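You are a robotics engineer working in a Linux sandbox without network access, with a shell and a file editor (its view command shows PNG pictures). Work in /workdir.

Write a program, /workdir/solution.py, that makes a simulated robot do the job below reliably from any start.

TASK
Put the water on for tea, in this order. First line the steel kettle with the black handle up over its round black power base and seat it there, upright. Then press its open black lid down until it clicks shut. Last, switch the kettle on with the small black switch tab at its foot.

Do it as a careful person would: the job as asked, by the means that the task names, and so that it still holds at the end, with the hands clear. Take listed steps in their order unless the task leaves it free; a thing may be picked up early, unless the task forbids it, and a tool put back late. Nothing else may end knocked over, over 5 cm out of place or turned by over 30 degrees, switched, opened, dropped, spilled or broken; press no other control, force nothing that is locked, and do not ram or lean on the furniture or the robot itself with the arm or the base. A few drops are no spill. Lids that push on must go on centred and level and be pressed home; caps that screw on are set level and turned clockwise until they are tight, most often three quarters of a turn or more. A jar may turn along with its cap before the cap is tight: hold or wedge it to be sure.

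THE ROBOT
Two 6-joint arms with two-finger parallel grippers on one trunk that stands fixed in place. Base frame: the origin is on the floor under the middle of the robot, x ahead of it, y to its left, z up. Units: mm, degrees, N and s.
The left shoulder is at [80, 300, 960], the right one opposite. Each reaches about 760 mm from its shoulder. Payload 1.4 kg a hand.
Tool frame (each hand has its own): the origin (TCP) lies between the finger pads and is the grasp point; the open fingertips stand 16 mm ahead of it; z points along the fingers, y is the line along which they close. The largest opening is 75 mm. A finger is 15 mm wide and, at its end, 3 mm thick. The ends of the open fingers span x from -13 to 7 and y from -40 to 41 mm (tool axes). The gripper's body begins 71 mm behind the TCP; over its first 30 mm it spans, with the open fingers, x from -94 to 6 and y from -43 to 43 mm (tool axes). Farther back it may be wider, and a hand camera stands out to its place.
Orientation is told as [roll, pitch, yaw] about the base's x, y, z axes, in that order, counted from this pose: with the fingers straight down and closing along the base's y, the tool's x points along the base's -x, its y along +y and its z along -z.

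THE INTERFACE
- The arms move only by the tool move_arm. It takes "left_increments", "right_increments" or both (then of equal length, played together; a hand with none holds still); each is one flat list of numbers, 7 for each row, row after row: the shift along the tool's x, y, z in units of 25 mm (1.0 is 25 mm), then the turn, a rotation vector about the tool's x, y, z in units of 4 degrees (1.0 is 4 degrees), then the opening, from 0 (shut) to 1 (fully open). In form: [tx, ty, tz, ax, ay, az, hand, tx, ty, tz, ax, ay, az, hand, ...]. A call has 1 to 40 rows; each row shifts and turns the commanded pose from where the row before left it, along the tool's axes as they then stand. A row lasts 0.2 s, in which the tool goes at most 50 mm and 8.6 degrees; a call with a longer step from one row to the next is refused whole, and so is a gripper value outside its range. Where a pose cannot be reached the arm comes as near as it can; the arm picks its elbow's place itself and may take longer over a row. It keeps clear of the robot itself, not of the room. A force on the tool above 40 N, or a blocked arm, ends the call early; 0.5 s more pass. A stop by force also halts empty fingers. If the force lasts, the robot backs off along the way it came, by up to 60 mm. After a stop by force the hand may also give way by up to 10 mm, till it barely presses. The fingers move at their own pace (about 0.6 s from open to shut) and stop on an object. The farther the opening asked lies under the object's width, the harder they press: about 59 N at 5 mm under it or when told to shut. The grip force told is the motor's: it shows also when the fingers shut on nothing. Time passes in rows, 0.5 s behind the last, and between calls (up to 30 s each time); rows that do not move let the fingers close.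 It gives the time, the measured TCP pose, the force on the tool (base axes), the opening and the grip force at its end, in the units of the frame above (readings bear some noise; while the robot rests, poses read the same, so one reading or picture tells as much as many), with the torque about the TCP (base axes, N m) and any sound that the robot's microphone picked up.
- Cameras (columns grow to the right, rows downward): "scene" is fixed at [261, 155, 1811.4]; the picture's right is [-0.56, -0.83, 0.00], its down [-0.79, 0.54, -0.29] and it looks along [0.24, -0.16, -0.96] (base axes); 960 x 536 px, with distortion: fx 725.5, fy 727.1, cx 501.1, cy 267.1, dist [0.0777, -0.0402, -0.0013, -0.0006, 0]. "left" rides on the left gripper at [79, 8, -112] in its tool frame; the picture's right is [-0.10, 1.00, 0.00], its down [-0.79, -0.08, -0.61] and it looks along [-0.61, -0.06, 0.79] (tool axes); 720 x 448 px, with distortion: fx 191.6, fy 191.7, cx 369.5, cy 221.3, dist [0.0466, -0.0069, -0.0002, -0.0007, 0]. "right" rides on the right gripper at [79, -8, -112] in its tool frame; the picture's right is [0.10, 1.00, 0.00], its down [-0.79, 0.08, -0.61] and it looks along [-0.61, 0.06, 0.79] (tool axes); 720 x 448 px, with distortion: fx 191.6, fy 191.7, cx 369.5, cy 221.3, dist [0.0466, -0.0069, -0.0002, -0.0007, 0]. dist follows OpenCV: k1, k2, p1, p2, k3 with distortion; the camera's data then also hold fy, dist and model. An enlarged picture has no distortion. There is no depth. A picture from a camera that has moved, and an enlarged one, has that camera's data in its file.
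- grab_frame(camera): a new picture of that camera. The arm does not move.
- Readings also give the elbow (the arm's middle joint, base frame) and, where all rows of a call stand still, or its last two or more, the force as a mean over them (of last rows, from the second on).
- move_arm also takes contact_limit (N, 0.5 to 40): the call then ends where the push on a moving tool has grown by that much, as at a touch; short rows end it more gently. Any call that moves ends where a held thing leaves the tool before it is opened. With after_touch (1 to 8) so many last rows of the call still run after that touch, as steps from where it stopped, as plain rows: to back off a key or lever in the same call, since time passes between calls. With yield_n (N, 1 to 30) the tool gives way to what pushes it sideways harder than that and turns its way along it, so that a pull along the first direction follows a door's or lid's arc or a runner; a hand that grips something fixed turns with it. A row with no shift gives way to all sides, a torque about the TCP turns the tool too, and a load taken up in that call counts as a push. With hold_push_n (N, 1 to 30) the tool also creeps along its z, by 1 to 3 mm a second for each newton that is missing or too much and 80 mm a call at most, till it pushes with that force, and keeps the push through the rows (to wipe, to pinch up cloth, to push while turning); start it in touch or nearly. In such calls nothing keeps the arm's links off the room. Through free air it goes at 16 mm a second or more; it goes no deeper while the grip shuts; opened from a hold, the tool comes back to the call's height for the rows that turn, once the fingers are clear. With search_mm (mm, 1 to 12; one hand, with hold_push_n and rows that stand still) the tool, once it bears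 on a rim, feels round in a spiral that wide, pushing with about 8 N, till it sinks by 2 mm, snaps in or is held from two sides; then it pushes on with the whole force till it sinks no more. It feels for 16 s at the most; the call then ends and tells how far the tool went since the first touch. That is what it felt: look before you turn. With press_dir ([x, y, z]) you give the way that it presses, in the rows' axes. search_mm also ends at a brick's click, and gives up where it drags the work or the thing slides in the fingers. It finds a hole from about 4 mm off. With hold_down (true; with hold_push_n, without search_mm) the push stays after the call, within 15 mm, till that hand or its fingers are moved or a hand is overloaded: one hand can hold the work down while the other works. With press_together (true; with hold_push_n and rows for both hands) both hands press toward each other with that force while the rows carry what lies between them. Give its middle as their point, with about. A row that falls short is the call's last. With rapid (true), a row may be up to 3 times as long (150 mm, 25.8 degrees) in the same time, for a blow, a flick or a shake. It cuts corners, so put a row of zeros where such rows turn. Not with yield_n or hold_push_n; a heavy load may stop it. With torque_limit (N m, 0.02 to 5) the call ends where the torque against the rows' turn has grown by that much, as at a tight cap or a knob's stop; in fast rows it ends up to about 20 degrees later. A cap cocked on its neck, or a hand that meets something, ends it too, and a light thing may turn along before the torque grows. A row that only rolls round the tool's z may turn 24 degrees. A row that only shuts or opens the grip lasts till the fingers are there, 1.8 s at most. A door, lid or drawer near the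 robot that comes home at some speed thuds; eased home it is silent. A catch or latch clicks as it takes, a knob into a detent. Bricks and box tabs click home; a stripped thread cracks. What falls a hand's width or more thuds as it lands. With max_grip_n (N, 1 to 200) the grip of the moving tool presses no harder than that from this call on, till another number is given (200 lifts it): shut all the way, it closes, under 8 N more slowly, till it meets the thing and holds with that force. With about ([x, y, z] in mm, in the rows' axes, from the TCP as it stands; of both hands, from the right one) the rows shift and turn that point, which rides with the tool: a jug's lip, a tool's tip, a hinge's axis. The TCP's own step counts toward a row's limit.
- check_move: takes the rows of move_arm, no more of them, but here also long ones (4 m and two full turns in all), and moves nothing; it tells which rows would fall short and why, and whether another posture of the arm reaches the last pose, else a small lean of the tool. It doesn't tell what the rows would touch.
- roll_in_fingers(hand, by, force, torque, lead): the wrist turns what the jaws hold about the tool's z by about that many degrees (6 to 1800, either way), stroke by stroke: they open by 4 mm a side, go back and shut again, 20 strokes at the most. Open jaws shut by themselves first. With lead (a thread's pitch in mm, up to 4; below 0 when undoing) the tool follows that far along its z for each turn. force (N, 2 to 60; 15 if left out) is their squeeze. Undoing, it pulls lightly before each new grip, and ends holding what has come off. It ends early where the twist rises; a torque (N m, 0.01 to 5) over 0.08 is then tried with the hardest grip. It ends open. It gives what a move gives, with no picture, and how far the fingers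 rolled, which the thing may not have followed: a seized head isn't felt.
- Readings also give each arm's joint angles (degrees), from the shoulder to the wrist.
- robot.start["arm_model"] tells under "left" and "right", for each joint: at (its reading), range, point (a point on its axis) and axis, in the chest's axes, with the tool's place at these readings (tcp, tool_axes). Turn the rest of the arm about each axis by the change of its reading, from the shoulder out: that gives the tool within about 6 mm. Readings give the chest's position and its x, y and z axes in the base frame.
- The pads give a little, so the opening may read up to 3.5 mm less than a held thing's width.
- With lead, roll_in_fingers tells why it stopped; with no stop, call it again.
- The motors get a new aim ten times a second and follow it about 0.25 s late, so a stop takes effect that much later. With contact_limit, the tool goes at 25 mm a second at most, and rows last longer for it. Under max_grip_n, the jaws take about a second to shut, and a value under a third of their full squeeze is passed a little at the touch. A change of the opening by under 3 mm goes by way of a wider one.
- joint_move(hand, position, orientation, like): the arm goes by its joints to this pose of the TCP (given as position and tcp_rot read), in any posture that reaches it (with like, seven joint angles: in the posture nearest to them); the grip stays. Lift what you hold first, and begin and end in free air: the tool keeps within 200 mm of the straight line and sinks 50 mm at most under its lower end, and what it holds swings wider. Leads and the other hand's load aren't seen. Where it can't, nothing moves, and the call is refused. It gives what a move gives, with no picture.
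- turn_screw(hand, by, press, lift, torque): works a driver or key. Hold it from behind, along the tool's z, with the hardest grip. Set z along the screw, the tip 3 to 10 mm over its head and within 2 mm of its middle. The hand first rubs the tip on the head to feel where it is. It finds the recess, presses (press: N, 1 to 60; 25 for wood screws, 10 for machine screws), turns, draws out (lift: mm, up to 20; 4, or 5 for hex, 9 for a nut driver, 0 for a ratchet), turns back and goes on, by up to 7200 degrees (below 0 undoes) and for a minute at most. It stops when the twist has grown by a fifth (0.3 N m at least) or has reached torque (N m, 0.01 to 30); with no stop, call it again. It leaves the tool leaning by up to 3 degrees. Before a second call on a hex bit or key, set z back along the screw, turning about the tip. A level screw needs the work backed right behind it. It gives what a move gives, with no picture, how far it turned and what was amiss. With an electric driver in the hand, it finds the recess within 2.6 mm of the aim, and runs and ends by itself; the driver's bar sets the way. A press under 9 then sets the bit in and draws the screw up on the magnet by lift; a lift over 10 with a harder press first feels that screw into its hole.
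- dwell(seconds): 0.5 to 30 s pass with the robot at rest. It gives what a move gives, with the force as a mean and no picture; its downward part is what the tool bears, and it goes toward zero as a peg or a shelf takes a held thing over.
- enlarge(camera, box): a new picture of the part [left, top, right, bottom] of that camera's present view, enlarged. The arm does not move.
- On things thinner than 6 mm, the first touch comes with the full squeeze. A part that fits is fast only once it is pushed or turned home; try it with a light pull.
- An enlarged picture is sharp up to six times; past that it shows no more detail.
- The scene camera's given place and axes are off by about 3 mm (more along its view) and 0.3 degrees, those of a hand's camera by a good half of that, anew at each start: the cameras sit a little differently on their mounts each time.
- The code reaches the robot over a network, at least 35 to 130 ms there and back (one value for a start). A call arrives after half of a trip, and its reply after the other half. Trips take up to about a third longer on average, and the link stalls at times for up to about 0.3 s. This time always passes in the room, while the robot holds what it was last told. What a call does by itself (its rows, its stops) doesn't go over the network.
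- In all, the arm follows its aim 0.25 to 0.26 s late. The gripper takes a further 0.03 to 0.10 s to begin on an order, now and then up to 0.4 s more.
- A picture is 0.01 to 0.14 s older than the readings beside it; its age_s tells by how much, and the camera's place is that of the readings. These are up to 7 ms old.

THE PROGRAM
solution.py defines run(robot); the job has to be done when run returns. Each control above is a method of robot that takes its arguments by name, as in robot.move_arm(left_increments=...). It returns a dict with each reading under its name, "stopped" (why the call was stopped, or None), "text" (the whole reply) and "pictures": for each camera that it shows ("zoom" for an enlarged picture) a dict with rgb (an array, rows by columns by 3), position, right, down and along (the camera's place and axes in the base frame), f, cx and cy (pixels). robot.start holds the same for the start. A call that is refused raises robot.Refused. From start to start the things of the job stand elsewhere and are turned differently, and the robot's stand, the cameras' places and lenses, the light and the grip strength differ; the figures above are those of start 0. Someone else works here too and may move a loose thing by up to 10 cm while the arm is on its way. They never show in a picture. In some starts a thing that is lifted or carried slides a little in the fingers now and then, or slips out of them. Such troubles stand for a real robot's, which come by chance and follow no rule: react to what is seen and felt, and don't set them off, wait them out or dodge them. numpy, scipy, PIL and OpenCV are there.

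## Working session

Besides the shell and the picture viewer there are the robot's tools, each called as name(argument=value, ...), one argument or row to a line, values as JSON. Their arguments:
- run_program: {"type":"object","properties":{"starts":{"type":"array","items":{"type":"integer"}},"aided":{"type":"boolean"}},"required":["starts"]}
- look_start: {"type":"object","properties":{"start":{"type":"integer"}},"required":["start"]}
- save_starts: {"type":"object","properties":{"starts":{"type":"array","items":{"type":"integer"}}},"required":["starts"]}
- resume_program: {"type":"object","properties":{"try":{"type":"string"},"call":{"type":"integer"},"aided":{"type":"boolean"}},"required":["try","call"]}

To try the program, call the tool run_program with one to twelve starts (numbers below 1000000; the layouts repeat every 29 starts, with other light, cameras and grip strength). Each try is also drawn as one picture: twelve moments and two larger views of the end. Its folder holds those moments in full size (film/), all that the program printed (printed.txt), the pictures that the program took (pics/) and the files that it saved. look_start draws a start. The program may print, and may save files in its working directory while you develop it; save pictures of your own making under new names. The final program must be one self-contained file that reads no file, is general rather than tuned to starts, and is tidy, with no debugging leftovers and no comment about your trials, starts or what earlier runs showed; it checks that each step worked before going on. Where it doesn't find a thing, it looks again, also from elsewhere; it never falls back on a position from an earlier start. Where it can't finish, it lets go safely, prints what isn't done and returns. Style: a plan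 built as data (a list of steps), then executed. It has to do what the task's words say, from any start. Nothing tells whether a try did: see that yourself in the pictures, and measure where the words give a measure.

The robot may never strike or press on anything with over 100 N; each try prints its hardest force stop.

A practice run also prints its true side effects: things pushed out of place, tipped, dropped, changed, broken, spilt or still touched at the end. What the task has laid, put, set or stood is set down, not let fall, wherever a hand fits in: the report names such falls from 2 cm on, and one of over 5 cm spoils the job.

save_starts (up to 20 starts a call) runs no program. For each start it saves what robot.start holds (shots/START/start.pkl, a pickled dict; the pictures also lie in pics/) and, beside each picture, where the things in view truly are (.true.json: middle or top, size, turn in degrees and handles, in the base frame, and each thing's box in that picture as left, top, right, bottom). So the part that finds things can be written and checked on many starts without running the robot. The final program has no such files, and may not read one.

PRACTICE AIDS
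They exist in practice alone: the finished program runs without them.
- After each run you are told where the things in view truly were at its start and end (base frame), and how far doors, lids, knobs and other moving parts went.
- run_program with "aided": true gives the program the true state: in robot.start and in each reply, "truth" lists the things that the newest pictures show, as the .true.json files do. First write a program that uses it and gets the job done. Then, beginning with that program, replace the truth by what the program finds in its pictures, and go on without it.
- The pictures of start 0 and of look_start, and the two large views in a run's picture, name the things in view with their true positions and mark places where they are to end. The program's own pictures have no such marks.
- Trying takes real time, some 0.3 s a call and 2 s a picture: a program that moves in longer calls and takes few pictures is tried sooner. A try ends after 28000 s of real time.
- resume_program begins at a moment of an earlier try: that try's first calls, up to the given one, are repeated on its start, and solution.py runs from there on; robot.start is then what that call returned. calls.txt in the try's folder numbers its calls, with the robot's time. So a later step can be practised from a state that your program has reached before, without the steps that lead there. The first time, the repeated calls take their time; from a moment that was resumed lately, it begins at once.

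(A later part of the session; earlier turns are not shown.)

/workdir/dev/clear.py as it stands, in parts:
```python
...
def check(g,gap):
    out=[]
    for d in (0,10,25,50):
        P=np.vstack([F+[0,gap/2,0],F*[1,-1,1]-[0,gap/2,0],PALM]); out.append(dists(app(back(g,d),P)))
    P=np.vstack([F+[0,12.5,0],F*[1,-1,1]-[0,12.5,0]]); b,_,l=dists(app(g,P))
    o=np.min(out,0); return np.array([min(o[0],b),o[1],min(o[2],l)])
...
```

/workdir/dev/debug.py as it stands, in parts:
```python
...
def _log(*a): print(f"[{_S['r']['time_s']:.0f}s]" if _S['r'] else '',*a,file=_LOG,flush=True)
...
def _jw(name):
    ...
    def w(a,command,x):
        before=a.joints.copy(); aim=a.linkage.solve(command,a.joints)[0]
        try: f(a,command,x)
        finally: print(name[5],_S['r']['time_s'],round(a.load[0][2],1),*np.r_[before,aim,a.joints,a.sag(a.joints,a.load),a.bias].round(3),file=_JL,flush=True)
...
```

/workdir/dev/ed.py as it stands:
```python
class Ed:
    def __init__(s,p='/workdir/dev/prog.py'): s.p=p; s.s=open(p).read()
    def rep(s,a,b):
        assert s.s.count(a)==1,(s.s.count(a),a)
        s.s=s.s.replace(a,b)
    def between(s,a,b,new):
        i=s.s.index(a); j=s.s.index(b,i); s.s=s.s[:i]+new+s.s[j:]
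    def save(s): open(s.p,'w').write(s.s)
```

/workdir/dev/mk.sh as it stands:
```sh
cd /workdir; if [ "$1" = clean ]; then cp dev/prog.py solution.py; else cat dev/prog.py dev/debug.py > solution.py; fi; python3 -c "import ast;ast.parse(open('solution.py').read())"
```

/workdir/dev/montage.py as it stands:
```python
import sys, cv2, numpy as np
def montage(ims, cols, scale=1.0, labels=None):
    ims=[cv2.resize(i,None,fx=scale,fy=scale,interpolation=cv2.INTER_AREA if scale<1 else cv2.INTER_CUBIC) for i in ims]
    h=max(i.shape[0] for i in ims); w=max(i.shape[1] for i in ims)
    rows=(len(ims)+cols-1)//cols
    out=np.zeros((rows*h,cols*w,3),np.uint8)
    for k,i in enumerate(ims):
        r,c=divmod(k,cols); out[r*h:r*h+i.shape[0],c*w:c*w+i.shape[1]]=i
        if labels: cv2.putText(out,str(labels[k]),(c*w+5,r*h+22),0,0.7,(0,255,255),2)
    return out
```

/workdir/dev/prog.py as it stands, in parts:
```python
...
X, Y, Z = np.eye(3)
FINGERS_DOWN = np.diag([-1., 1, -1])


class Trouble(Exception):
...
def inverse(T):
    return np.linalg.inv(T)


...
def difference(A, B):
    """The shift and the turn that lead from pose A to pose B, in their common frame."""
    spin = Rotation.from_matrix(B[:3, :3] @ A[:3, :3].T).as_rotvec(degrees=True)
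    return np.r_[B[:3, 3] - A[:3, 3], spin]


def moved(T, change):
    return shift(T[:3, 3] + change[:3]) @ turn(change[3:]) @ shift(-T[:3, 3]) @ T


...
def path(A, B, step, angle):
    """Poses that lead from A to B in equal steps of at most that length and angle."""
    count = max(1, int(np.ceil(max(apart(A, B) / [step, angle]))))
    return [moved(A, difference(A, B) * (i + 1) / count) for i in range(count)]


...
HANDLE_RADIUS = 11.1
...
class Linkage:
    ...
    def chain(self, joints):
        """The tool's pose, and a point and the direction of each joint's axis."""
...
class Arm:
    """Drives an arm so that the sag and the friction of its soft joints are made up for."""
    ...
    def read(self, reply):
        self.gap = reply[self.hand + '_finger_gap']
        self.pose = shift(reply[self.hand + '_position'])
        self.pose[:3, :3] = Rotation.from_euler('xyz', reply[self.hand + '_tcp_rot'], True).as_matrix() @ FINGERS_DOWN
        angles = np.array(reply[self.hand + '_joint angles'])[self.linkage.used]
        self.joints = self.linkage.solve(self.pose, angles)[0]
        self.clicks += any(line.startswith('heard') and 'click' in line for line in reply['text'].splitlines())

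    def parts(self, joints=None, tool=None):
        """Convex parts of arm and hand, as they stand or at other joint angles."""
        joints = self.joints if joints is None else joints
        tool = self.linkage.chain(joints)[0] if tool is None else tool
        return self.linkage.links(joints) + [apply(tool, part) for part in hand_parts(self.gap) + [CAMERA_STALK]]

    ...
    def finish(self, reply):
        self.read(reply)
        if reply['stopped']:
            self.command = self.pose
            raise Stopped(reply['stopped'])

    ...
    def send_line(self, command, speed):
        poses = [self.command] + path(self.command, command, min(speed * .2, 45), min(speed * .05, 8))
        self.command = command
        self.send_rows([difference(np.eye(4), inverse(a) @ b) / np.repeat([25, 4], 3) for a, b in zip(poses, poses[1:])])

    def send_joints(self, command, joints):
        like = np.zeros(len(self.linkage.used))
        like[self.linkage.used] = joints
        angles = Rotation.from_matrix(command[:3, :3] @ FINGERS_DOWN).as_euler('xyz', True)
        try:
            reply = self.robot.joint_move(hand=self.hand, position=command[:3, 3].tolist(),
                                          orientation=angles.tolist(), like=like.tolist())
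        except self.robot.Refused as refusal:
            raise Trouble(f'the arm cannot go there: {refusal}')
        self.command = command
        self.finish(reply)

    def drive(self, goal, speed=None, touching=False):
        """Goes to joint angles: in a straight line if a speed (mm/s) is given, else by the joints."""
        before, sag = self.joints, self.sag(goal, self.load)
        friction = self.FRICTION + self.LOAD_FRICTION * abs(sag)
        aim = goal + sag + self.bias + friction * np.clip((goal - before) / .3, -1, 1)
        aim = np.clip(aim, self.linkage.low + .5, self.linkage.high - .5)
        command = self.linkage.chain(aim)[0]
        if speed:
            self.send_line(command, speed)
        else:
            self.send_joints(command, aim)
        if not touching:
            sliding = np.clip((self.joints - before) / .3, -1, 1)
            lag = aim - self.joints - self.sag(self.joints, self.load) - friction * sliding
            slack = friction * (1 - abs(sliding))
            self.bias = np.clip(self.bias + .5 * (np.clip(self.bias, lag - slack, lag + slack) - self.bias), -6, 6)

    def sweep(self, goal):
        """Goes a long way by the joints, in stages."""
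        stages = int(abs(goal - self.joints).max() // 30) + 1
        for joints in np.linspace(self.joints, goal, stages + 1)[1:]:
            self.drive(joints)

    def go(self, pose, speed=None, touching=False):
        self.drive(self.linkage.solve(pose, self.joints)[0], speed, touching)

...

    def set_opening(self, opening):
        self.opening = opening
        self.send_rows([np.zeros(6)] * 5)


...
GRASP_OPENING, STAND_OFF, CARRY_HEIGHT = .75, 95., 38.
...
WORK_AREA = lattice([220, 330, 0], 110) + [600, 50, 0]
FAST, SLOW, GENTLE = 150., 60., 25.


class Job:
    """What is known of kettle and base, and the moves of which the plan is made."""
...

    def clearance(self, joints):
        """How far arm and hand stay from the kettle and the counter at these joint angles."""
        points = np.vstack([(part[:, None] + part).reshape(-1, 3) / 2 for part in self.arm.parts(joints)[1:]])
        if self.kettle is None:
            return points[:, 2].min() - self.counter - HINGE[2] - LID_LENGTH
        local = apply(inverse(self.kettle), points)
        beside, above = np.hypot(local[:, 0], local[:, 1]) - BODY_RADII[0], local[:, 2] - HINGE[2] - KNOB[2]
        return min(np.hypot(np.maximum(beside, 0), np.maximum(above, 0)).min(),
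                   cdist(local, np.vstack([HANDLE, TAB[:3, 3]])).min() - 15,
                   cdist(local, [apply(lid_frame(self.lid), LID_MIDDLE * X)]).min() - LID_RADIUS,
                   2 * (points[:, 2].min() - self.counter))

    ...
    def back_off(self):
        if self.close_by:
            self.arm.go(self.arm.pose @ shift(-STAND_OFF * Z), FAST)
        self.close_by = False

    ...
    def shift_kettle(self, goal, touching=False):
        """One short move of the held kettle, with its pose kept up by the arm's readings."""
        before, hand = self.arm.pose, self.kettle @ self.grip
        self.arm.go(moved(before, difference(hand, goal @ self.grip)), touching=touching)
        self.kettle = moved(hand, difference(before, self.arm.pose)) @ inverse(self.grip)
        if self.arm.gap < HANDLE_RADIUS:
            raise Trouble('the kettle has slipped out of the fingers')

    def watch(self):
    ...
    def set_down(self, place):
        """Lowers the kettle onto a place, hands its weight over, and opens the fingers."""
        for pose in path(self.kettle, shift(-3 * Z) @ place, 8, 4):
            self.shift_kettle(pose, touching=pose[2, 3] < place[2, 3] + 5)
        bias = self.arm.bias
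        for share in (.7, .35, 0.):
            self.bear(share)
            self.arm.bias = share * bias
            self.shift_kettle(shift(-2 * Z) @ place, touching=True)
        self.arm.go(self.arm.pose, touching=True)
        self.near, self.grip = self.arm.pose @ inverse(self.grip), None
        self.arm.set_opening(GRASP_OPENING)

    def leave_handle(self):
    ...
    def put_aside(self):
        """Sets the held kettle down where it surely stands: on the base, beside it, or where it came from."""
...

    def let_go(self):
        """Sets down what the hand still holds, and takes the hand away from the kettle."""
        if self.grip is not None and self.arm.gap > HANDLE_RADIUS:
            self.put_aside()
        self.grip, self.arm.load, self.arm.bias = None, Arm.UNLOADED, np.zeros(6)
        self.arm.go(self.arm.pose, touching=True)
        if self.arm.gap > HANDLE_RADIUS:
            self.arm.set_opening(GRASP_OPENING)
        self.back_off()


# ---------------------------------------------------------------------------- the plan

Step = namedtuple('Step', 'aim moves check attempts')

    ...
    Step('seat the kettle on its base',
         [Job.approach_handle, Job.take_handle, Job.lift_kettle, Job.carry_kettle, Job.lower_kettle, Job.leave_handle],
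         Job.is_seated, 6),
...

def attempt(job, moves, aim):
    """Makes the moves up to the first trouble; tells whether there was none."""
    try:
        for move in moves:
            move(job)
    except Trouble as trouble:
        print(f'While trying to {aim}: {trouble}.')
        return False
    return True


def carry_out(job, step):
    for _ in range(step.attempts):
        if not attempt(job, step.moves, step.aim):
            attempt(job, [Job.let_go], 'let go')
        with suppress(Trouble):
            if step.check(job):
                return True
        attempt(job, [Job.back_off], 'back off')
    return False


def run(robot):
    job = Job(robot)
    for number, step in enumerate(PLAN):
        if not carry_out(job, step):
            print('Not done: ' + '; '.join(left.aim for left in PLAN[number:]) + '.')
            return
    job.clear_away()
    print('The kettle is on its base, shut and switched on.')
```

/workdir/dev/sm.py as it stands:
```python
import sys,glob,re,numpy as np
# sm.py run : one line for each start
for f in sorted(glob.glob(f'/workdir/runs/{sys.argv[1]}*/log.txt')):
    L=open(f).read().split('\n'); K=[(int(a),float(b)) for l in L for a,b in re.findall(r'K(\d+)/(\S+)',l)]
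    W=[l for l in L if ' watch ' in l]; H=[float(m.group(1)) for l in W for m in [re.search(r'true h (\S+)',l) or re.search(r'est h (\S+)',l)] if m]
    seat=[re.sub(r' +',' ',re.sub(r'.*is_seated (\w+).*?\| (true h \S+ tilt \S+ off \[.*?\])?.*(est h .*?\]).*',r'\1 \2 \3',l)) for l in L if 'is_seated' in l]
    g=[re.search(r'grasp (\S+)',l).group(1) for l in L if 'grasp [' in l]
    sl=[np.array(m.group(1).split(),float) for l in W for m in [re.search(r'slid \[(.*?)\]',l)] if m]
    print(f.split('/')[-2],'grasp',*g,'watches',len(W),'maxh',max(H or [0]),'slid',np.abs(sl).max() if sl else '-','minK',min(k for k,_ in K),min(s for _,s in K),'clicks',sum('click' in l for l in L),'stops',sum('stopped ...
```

resume_program(
  try="025_start8",
  call=23,
)

```text
start 8: the program ran to its end; ended at 47 s after 17 calls; force stops 0; side effects: kettle is still touched; picture: runs/026_start8/film.png
truly, at the start (base frame, mm): kettle middle [555.0, -76.0, 858.0], turned -135.0 degrees; kettle base top [723.0, 160.0, 777.0], turned 48.0 degrees; kettle lid middle [540.0, -92.0, 1016.0], turned to 81.8 degrees (shut 0.0, open 82.0); kettle switch middle [469.0, -25.0, 782.0], turned to 0.0 degrees (shut 0.0, open 14.0); gym card middle [672.0, -206.0, 761.0], turned -130.0 degrees; library card middle [725.0, -259.0, 761.0], turned -135.0 degrees; kettle base middle [723.0, 160.0, 771.0], turned 138.0 degrees; old drive middle [799.0, -318.0, 765.0], turned -50.0 degrees; card shredder power button middle [822.0, -182.0, 930.0], slid to -0.0 (shut 0.0, open 2.0)
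truly, at the end (base frame, mm): kettle middle [554.0, -79.0, 858.0], turned -131.0 degrees; kettle base top [723.0, 160.0, 777.0], turned 48.0 degrees; kettle lid middle [540.0, -96.0, 1016.0], turned to 81.8 degrees (shut 0.0, open 82.0); kettle switch middle [465.0, -34.0, 782.0], turned to 0.0 degrees (shut 0.0, open 14.0); gym card middle [672.0, -206.0, 761.0], turned -130.0 degrees; library card middle [725.0, -259.0, 761.0], turned -135.0 degrees; card shredder power button middle [822.0, -182.0, 930.0], slid to -0.0 (shut 0.0, open 2.0); card shredder middle [834.0, -85.0, 860.0], turned -45.0 degrees; old drive middle [799.0, -318.0, 765.0], turned -50.0 degrees; kettle base middle [723.0, 160.0, 771.0], turned 138.0 degrees; drive dock erase button middle [893.0, -260.0, 785.0], slid to -0.0 (shut 0.0, open 2.0)
truly, parts that move: kettle lid turns from 0 (shut) to 82 (open) degrees: 81.8 at the start, 81.8 to 81.8 on the way, 81.8 at the end; kettle switch turns from 0 (shut) to 14 (open) degrees: 0 at the start, 0 to 0 on the way, 0 at the end; card shredder power button slides from 0 (shut) to 2 (open) mm: -0 at the start, -0 to -0 on the way, -0 at the end; drive dock erase button slides from 0 (shut) to 2 (open) mm: -0 at the start, -0 to -0 on the way, -0 at the end
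[ 54.2  42.5  91.3 -32.1 147.1  93.7] [-83.6  -6.1  92.8] ok [ 54.2  44.2  92.8 -28.8 146.2  93.3]
[ 54.2  42.5  91.3 -32.1 147.1  93.7] [-83.6  -6.1  92.8] ok [ 54.3  44.3  92.7 -28.8 146.3  93.3]
[ 54.2  42.5  91.3 -32.1 147.1  93.7] [-83.6  -6.1  92.8] ok [ 54.3  44.3  92.7 -28.8 146.3  93.3]
[ 53.9  42.5  91.3 -32.1 147.1  93.7] [-83.6  -6.1  93.1] ok [ 54.2  44.3  92.8 -29.1 146.2  93.1]
[ 54.5  42.5  91.3 -32.1 147.1  93.7] [-83.6  -6.1  92.5] ok [ 54.4  44.3  92.7 -28.8 146.2  93.3]
[ 54.2  42.2  91.3 -32.1 147.1  93.7] [-83.8  -5.9  92.8] ok [ 54.3  44.3  92.7 -29.  146.2  93.1]
[ 54.2  42.8  91.3 -32.1 147.1  93.7] [-83.5  -6.4  92.8] ok [ 54.2  44.3  92.8 -28.9 146.2  93.2]
[ 54.2  42.5  91.  -32.1 147.1  93.7] [-83.8  -5.9  92.8] ok [ 54.2  44.2  92.7 -28.8 146.2  93.3]
[ 54.2  42.5  91.6 -32.1 147.1  93.7] [-83.5  -6.4  92.8] ok [ 54.3  44.3  92.7 -28.8 146.3  93.3]
[ 54.2  42.5  91.3 -33.6 147.1  93.7] [-84.5  -4.9  92.8] ok [ 54.2  44.2  92.8 -29.1 146.1  93.2]
[ 54.2  42.5  91.3 -30.6 147.1  93.7] [-82.8  -7.4  92.7] ok [ 54.4  44.3  92.7 -28.9 146.1  93.2]
[ 54.2  42.5  91.3 -32.1 145.6  93.7] [-83.4  -6.   91.3] ok [ 54.3  44.3  92.6 -28.9 146.   93.2]
[ 54.2  42.5  91.3 -32.1 148.6  93.7] [-83.9  -6.3  94.3] ok [ 54.3  44.3  92.6 -28.7 146.3  93.3]
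[ 54.2  42.5  91.3 -32.1 147.1  92.2] [-83.6  -7.6  92.6] ok [ 54.4  44.2  92.7 -28.8 146.2  93. ]
[ 54.2  42.5  91.3 -32.1 147.1  95.2] [-83.7  -4.6  92.9] ok [ 54.4  44.3  92.7 -28.8 146.2  93.3]
[ 54.2  42.5  91.3 -32.1 147.1  93.7] [-83.6  -6.1  92.8] ok [ 54.3  44.3  92.7 -28.8 146.3  93.2]
```

```bash
cd /workdir; sed -n 15p runs/025_start8/joints.txt; sed -n 22p runs/025_start8/joints.txt; cat dev/prog.py > solution.py; cat >> solution.py <<'E'

def run(robot):
    np.set_printoptions(precision=2,suppress=True)
    import pickle
    st=robot.start; robot.start=dict(pickle.load(open('/workdir/shots/8/start.pkl','rb')))
    a=Arm(robot,'left')
    def t(q,like=True):
        q=np.array(q,float); c=a.linkage.chain(q)[0]
        ang=Rotation.from_matrix(c[:3,:3]@FINGERS_DOWN).as_euler('xyz',True); L=np.zeros(7); L[a.linkage.used]=q
        try: a.read(robot.joint_move(hand='left',position=c[:3,3].tolist(),orientation=ang.tolist(),**({'like':L.tolist()} if like else {}))); return 1
        except robot.Refused as e: print(q,ang,like,str(e)[:18]); return 0
    l=open('/workdir/runs/025_start8/joints.txt').read().split('\n')[14].split(); q=np.array(l[9:15],float)
    print(t(q),t(q),t(q,False))
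    rng=np.random.default_rng(0)
    print([t(q+rng.normal(size=6)*[.15,.3,.3,1,.7,.7]) for i in range(40)])
    print([t(a.joints) for i in range(4)])
E
```

```text
j 32.5 -4.4 54.263 44.236 92.723 -27.96 145.693 93.976 54.187 42.474 91.268 -32.065 147.072 93.735 54.263 44.236 92.723 -27.96 145.693 93.976 0.0 -1.806 -1.225 -4.48 1.617 -0.403 -0.076 0.047 -0.237 0.379 -0.236 0.161
j 37.9 -0.0 54.129 44.287 92.3 -27.504 145.653 93.02 54.129 44.287 92.3 -27.504 145.653 93.02 54.129 44.287 92.3 -27.504 145.653 93.02 0.0 0.0 0.0 0.0 0.0 0.0 -0.0 -0.0 -0.0 0.0 -0.0 0.0
```

resume_program(
  try="025_start8",
  call=23,
)

```text
start 8: the program ran to its end; ended at 68 s after 47 calls; force stops 0; side effects: kettle is still touched; picture: runs/027_start8/film.png
truly, at the start (base frame, mm): kettle middle [555.0, -76.0, 858.0], turned -135.0 degrees; kettle base top [723.0, 160.0, 777.0], turned 48.0 degrees; kettle lid middle [540.0, -92.0, 1016.0], turned to 81.8 degrees (shut 0.0, open 82.0); kettle switch middle [469.0, -25.0, 782.0], turned to 0.0 degrees (shut 0.0, open 14.0); gym card middle [672.0, -206.0, 761.0], turned -130.0 degrees; library card middle [725.0, -259.0, 761.0], turned -135.0 degrees; kettle base middle [723.0, 160.0, 771.0], turned 138.0 degrees; old drive middle [799.0, -318.0, 765.0], turned -50.0 degrees; card shredder power button middle [822.0, -182.0, 930.0], slid to -0.0 (shut 0.0, open 2.0)
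truly, at the end (base frame, mm): kettle middle [554.0, -79.0, 858.0], turned -131.0 degrees; kettle base top [723.0, 160.0, 777.0], turned 48.0 degrees; kettle lid middle [541.0, -96.0, 1016.0], turned to 81.8 degrees (shut 0.0, open 82.0); kettle switch middle [466.0, -34.0, 782.0], turned to 0.0 degrees (shut 0.0, open 14.0); gym card middle [672.0, -206.0, 761.0], turned -130.0 degrees; library card middle [725.0, -259.0, 761.0], turned -135.0 degrees; card shredder power button middle [822.0, -182.0, 930.0], slid to -0.0 (shut 0.0, open 2.0); card shredder middle [834.0, -85.0, 860.0], turned -45.0 degrees; old drive middle [799.0, -318.0, 765.0], turned -50.0 degrees; kettle base middle [723.0, 160.0, 771.0], turned 138.0 degrees; drive dock erase button middle [893.0, -260.0, 785.0], slid to -0.0 (shut 0.0, open 2.0)
truly, parts that move: kettle lid turns from 0 (shut) to 82 (open) degrees: 81.8 at the start, 81.8 to 81.8 on the way, 81.8 at the end; kettle switch turns from 0 (shut) to 14 (open) degrees: 0 at the start, 0 to 0 on the way, 0 at the end; card shredder power button slides from 0 (shut) to 2 (open) mm: -0 at the start, -0 to -0 on the way, -0 at the end; drive dock erase button slides from 0 (shut) to 2 (open) mm: -0 at the start, -0 to -0 on the way, -0 at the end
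1 1 1
[1, 1, 1, 1, 1, 1, 1, 1, 1, 1, 1, 1, 1, 1, 1, 1, 1, 1, 1, 1, 1, 1, 1, 1, 1, 1, 1, 1, 1, 1, 1, 1, 1, 1, 1, 1, 1, 1, 1, 1]
[ 54.25  44.27  92.27 -28.15 146.01  92.92] [-79.6 -12.3  90.9] True it found no way th
[ 54.25  44.27  92.27 -28.15 146.01  92.92] [-79.6 -12.3  90.9] True it found no way th
[ 54.25  44.27  92.27 -28.15 146.01  92.92] [-79.6 -12.3  90.9] True it found no way th
[ 54.25  44.27  92.27 -28.15 146.01  92.92] [-79.6 -12.3  90.9] True it found no way th
[0, 0, 0, 0]
```

```bash
cd /workdir; tail -2 runs/027_start8/calls.txt; cat dev/prog.py > solution.py; cat >> solution.py <<'E'

def run(robot):
    np.set_printoptions(precision=3,suppress=True)
    import pickle
    st=robot.start; robot.start=dict(pickle.load(open('/workdir/shots/8/start.pkl','rb')))
    a=Arm(robot,'left'); a.read(st)
    def t(q,like=True):
        q=np.array(q,float); c=a.linkage.chain(q)[0]
        ang=Rotation.from_matrix(c[:3,:3]@FINGERS_DOWN).as_euler('xyz',True); L=np.zeros(7); L[a.linkage.used]=q
        try: a.read(robot.joint_move(hand='left',position=c[:3,3].tolist(),orientation=ang.tolist(),**({'like':L.tolist()} if like else {}))); return 1
        except robot.Refused as e: return 0
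    l=open('/workdir/runs/025_start8/joints.txt').read().split('\n')[14].split(); q=np.array(l[9:15],float)
    rng=np.random.default_rng(1)
    for cycle in range(14):
        out=[]; z=a.joints.copy()
        for size in (0,.001,.001,.003,.01,.01,.03,.03,.1,.1,.1,.3,.3,.3,1,1,1):
            d=rng.normal(size=6)*size; ok=t(z+d); out.append(ok)
            if ok: break
        print(z.round(1),out,size,d,'| back',t(q) if cycle%2==0 else '-')
E
```

```text
65 66.3 s joint_move
66 67.2 s joint_move
```

resume_program(
  try="027_start8",
  call=66,
)

```text
start 8: the program ran to its end; ended at 99 s after 205 calls; force stops 0; side effects: kettle is still touched; picture: runs/028_start8/film.png
truly, at the start (base frame, mm): kettle middle [555.0, -76.0, 858.0], turned -135.0 degrees; kettle base top [723.0, 160.0, 777.0], turned 48.0 degrees; kettle lid middle [540.0, -92.0, 1016.0], turned to 81.8 degrees (shut 0.0, open 82.0); kettle switch middle [469.0, -25.0, 782.0], turned to 0.0 degrees (shut 0.0, open 14.0); gym card middle [672.0, -206.0, 761.0], turned -130.0 degrees; library card middle [725.0, -259.0, 761.0], turned -135.0 degrees; kettle base middle [723.0, 160.0, 771.0], turned 138.0 degrees; old drive middle [799.0, -318.0, 765.0], turned -50.0 degrees; card shredder power button middle [822.0, -182.0, 930.0], slid to -0.0 (shut 0.0, open 2.0)
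truly, at the end (base frame, mm): kettle middle [554.0, -80.0, 858.0], turned -131.0 degrees; kettle base top [723.0, 160.0, 777.0], turned 48.0 degrees; kettle lid middle [541.0, -96.0, 1016.0], turned to 81.8 degrees (shut 0.0, open 82.0); kettle switch middle [465.0, -35.0, 782.0], turned to 0.0 degrees (shut 0.0, open 14.0); gym card middle [672.0, -206.0, 761.0], turned -130.0 degrees; library card middle [725.0, -259.0, 761.0], turned -135.0 degrees; card shredder power button middle [822.0, -182.0, 930.0], slid to -0.0 (shut 0.0, open 2.0); card shredder middle [834.0, -85.0, 860.0], turned -45.0 degrees; old drive middle [799.0, -318.0, 765.0], turned -50.0 degrees; kettle base middle [723.0, 160.0, 771.0], turned 138.0 degrees; drive dock erase button middle [893.0, -260.0, 785.0], slid to -0.0 (shut 0.0, open 2.0)
truly, parts that move: kettle lid turns from 0 (shut) to 82 (open) degrees: 81.8 at the start, 81.8 to 81.8 on the way, 81.8 at the end; kettle switch turns from 0 (shut) to 14 (open) degrees: 0 at the start, 0 to 0 on the way, 0 at the end; card shredder power button slides from 0 (shut) to 2 (open) mm: -0 at the start, -0 to -0 on the way, -0 at the end; drive dock erase button slides from 0 (shut) to 2 (open) mm: -0 at the start, -0 to -0 on the way, -0 at the end
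[ 54.1  44.3  92.2 -27.9 146.   93.1] [0, 0, 0, 0, 0, 0, 0, 0, 0, 0, 0, 0, 0, 0, 0, 0, 0] 1 [-0.139  0.033 -1.425  0.333 -0.651  0.862] | back 1
[ 54.3  44.3  92.1 -27.7 146.2  93.4] [0, 0, 0, 0, 0, 0, 0, 0, 0, 0, 0, 0, 0, 0, 1] 1 [-0.78   0.087 -1.555  0.169 -0.459  1.226] | back -
[ 54.1  44.5  91.5 -26.6 145.9  93.8] [0, 0, 0, 0, 0, 0, 0, 0, 0, 0, 0, 0, 0, 0, 0, 0, 1] 1 [-1.392 -0.226 -0.875  1.001  0.144  0.782] | back 1
[ 54.3  44.3  91.9 -27.1 146.2  93.7] [0, 0, 0, 0, 0, 0, 0, 0, 0, 0, 0, 0, 0, 0, 1] 1 [-0.669  0.54   0.117  1.519 -0.002  0.99 ] | back -
[ 54.2  44.5  91.8 -26.8 146.   93.7] [0, 0, 0, 0, 0, 0, 0, 0, 0, 0, 0, 0, 0, 0, 0, 0, 1] 1 [-0.239  0.511  1.002  0.395  2.553 -0.091] | back 1
[ 54.2  44.3  92.3 -27.9 146.1  93.5] [0, 0, 0, 0, 0, 0, 0, 0, 0, 0, 0, 1] 0.3 [-0.231 -0.449  0.288  0.393  0.24   0.073] | back -
[ 54.2  44.4  92.3 -27.8 145.9  93.3] [0, 0, 0, 0, 0, 0, 0, 0, 0, 0, 0, 0, 0, 0, 0, 0, 1] 1 [-0.404 -0.565 -1.433 -0.476  1.017 -2.175] | back 1
[ 54.1  44.3  92.1 -27.7 146.   93.3] [0, 0, 0, 0, 0, 0, 0, 0, 0, 0, 0, 0, 0, 1] 0.3 [ 0.176 -0.523 -0.054 -0.189 -0.159 -0.325] | back -
[ 54.3  44.4  92.1 -27.5 145.9  93.2] [0, 0, 0, 0, 0, 0, 0, 0, 0, 0, 0, 0, 0, 0, 0, 1] 1 [ 0.53  -1.606  0.235 -0.953 -0.273  0.084] | back 1
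[ 54.2  44.2  92.2 -27.7 146.   93.4] [0, 0, 0, 0, 0, 0, 0, 0, 0, 0, 0, 1] 0.3 [-0.045 -0.476 -0.022  0.27  -0.413  0.537] | back -
[ 54.2  44.3  92.2 -27.5 145.8  93.3] [0, 0, 0, 0, 0, 0, 0, 0, 0, 0, 0, 1] 0.3 [ 0.678 -0.368 -0.228 -0.303  0.264  0.081] | back 1
[ 54.2  44.2  92.2 -27.6 146.   93.4] [0, 0, 0, 0, 0, 0, 0, 0, 0, 0, 0, 1] 0.3 [-0.371 -0.297 -0.257  0.049  0.245 -0.633] | back -
[ 54.2  44.4  92.1 -27.4 145.9  93.2] [0, 0, 0, 0, 0, 0, 0, 0, 0, 0, 0, 0, 0, 0, 1] 1 [-0.165 -0.974  0.651  0.264  0.445 -0.332] | back 1
[ 54.2  44.1  92.3 -27.9 145.9  93.2] [0, 0, 0, 0, 0, 0, 1] 0.03 [ 0.027 -0.086  0.    -0.033  0.06   0.005] | back -
```

```bash
cd /workdir/dev; cat > t7.py <<'E'
import lib,pickle
from prog import *
np.set_printoptions(precision=0,suppress=True,linewidth=160)
class R: Refused=RuntimeError
def pts(parts): return np.vstack([(p[:,None]+p).reshape(-1,3)/2 for p in parts])
r=R(); r.start=pickle.load(open(f'/workdir/shots/8/start.pkl','rb')); j=Job(r); j.arm.gap=26
for q in ([54.2,44.3,92.2,-27.9,146,93.1],[72,30,111,-20,160,109]):
    q=np.array(q); P=j.arm.parts(q); print([round(cdist(pts([p]),pts(j.idle_arm.parts())).min()) for p in P], j.arm.linkage.chain(q)[0][:3,3], j.arm.linkage.chain(q)[1][3:], [round(p[:,2].min()) for p in P])
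print(j.idle_arm.linkage.axes.round(2), j.idle_arm.linkage.points, j.idle_arm.linkage.low,j.idle_arm.linkage.high)
E
python3 t7.py; cd ..; python3 - <<'E'
import sys; sys.path.insert(0,'dev')
from montage import *
ims=[cv2.imread(f'shots/{i}/pics/000_scene.png') for i in (0,3,5,7,10,15)]
cv2.imwrite('view/mp.png',montage(ims,3,.5,['0','3','5','7','10','15']))
E
```

```text
[334, 164, 104, 104, 100, 98, 96, 96, 96, 114, 6] [ 509. -129.  950.] [[ 304.  -38. 1012.]
 [ 352. -105. 1026.]
 [ 379.  -93.  983.]] [910, 970, 976, 947, 919, 958, 921, 947, 916, 934, 933]
[355, 173, 99, 99, 101, 97, 124, 124, 126, 122, 63] [ 352. -137.  961.] [[ 169.  -35. 1036.]
 [ 195. -115. 1032.]
 [ 223.  -95.  992.]] [910, 994, 996, 956, 930, 969, 931, 958, 927, 944, 947]
[[ 0.  0.  1.]
 [-0.  1.  0.]
 [-0.  1.  0.]
 [-0.  1.  0.]
 [-1. -0. -0.]
 [ 0.  0. -1.]] [[  60. -300.  919.]
 [  80. -300.  960.]
 [ 199. -299. 1196.]
 [ 441. -298. 1125.]
 [ 481. -298. 1051.]
 [ 442. -298. 1016.]] [-148.  -88.    2.  -88.    2. -118.] [173. 118. 175.  88. 178. 118.]
```

View /workdir/view/mp.png

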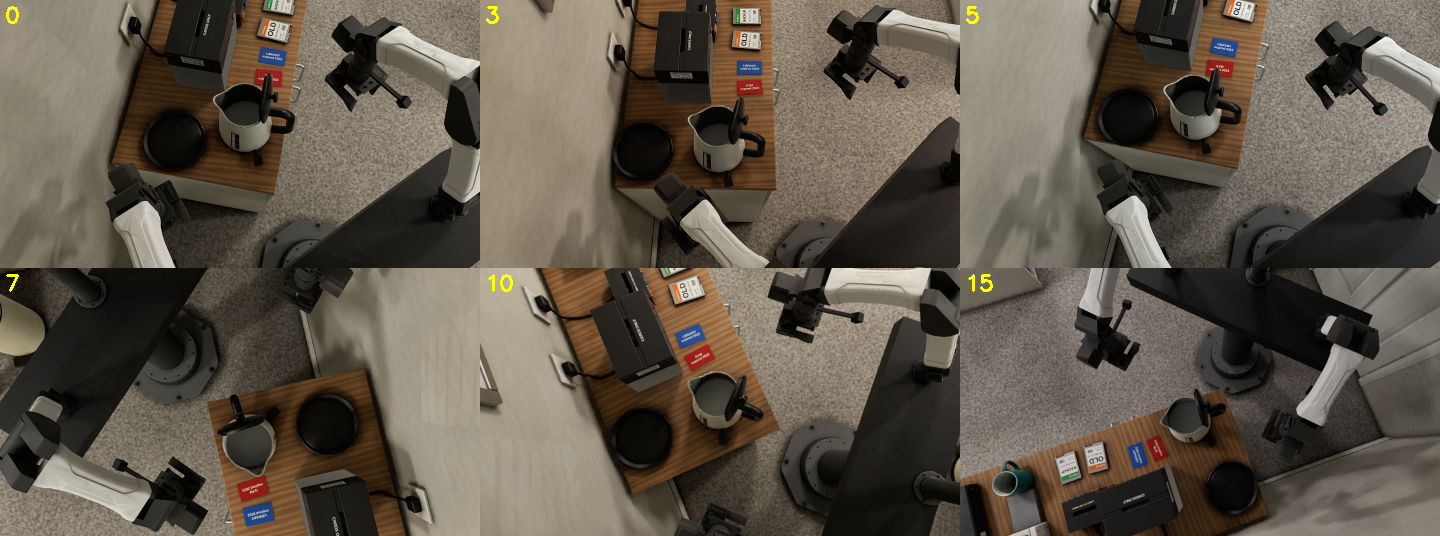

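```bash
cd /workdir; python3 - <<'E'
import sys; sys.path.insert(0,'dev')
from ed import Ed
e=Ed()
e.between("    def send_joints(self, command, joints):","    def drive(self",'''    def send_joints(self, command, joints):
        like = np.zeros(len(self.linkage.used))
        like[self.linkage.used] = joints
        angles = Rotation.from_matrix(command[:3, :3] @ FINGERS_DOWN).as_euler('xyz', True)
        try:
            reply = self.robot.joint_move(hand=self.hand, position=command[:3, 3].tolist(),
                                          orientation=angles.tolist(), like=like.tolist())
        except self.robot.Refused:
            self.send_line(command, SLOW)
        else:
            self.command = command
            self.finish(reply)

''')
e.rep("FAST, SLOW, GENTLE = 150., 60., 25.\n","")
e.rep("FINGERS_DOWN = np.diag([-1., 1, -1])\n","FINGERS_DOWN = np.diag([-1., 1, -1])\nFAST, SLOW, GENTLE = 150., 60., 25.\n")
e.rep('''    def set_opening(self, opening):
''','''    def relax(self):
        """Stops bearing or pressing anything."""
        self.load, self.bias = self.UNLOADED, np.zeros(6)
        with suppress(Stopped):
            self.go(self.pose, SLOW, touching=True)

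    def set_opening(self, opening):
''')
e.rep('''    def clearance(self, joints):
''','''    def make_room(self):
        """Turns the idle arm out to its side, away from the counter and from the working hand."""
        self.idle_arm.sweep(self.idle_arm.linkage.rest - [28, 0, 0, 0, 0, 0])

    def clearance(self, joints):
''')
e.rep('''        self.arm.go(moved(before, difference(hand, goal @ self.grip)), touching=touching)
        self.kettle = moved(hand, difference(before, self.arm.pose)) @ inverse(self.grip)
''','''        try:
            self.arm.go(moved(before, difference(hand, goal @ self.grip)), touching=touching)
        finally:
            self.kettle = moved(hand, difference(before, self.arm.pose)) @ inverse(self.grip)
''')
e.rep('''        self.arm.go(self.arm.pose, touching=True)
        self.near, self.grip = self.arm.pose @ inverse(self.grip), None
        self.arm.set_opening(GRASP_OPENING)
''','''        self.release()

    def release(self):
        self.arm.relax()
        self.arm.set_opening(GRASP_OPENING)
        self.near, self.grip = self.arm.pose @ inverse(self.grip), None
''')
e.between("    def let_go(self):","# ---------------------------------------------------------------------------- the plan",'''    def let_go(self):
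        """Sets down what the hand still holds, and takes the hand away from the kettle."""
        if self.grip is not None and self.arm.gap > HANDLE_RADIUS:
            with suppress(Trouble):
                self.put_aside()
        if self.grip is not None:
            self.release()
        self.arm.relax()
        if self.arm.gap > HANDLE_RADIUS:
            self.arm.set_opening(GRASP_OPENING)
        self.back_off()


''')
e.rep("[Job.approach_handle, Job.take_handle,","[Job.make_room, Job.approach_handle, Job.take_handle,")
e.between("def attempt(job, moves, aim):","def run(robot):",'''def carry_out(job, step):
    for _ in range(step.attempts):
        try:
            for move in step.moves:
                move(job)
        except Trouble as trouble:
            print(f'While trying to {step.aim}: {trouble}.')
            with suppress(Trouble):
                job.let_go()
        if job.grip is not None:
            return False
        with suppress(Trouble):
            if step.check(job):
                return True
            job.back_off()
    return False


''')
e.save()
d=Ed('/workdir/dev/debug.py')
d.rep("        before=a.joints.copy();","        if name=='send_line' and sys._getframe(1).f_code.co_name=='send_joints': _log('REFUSED',a.joints,a.load[0])\n        before=a.joints.copy();")
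d.save()
E
sed -i "s/'trouble',sum/'refused',sum('REFUSED' in l for l in L),'trouble',sum/" dev/sm.py; sh dev/mk.sh
```

```text
(no output)
```

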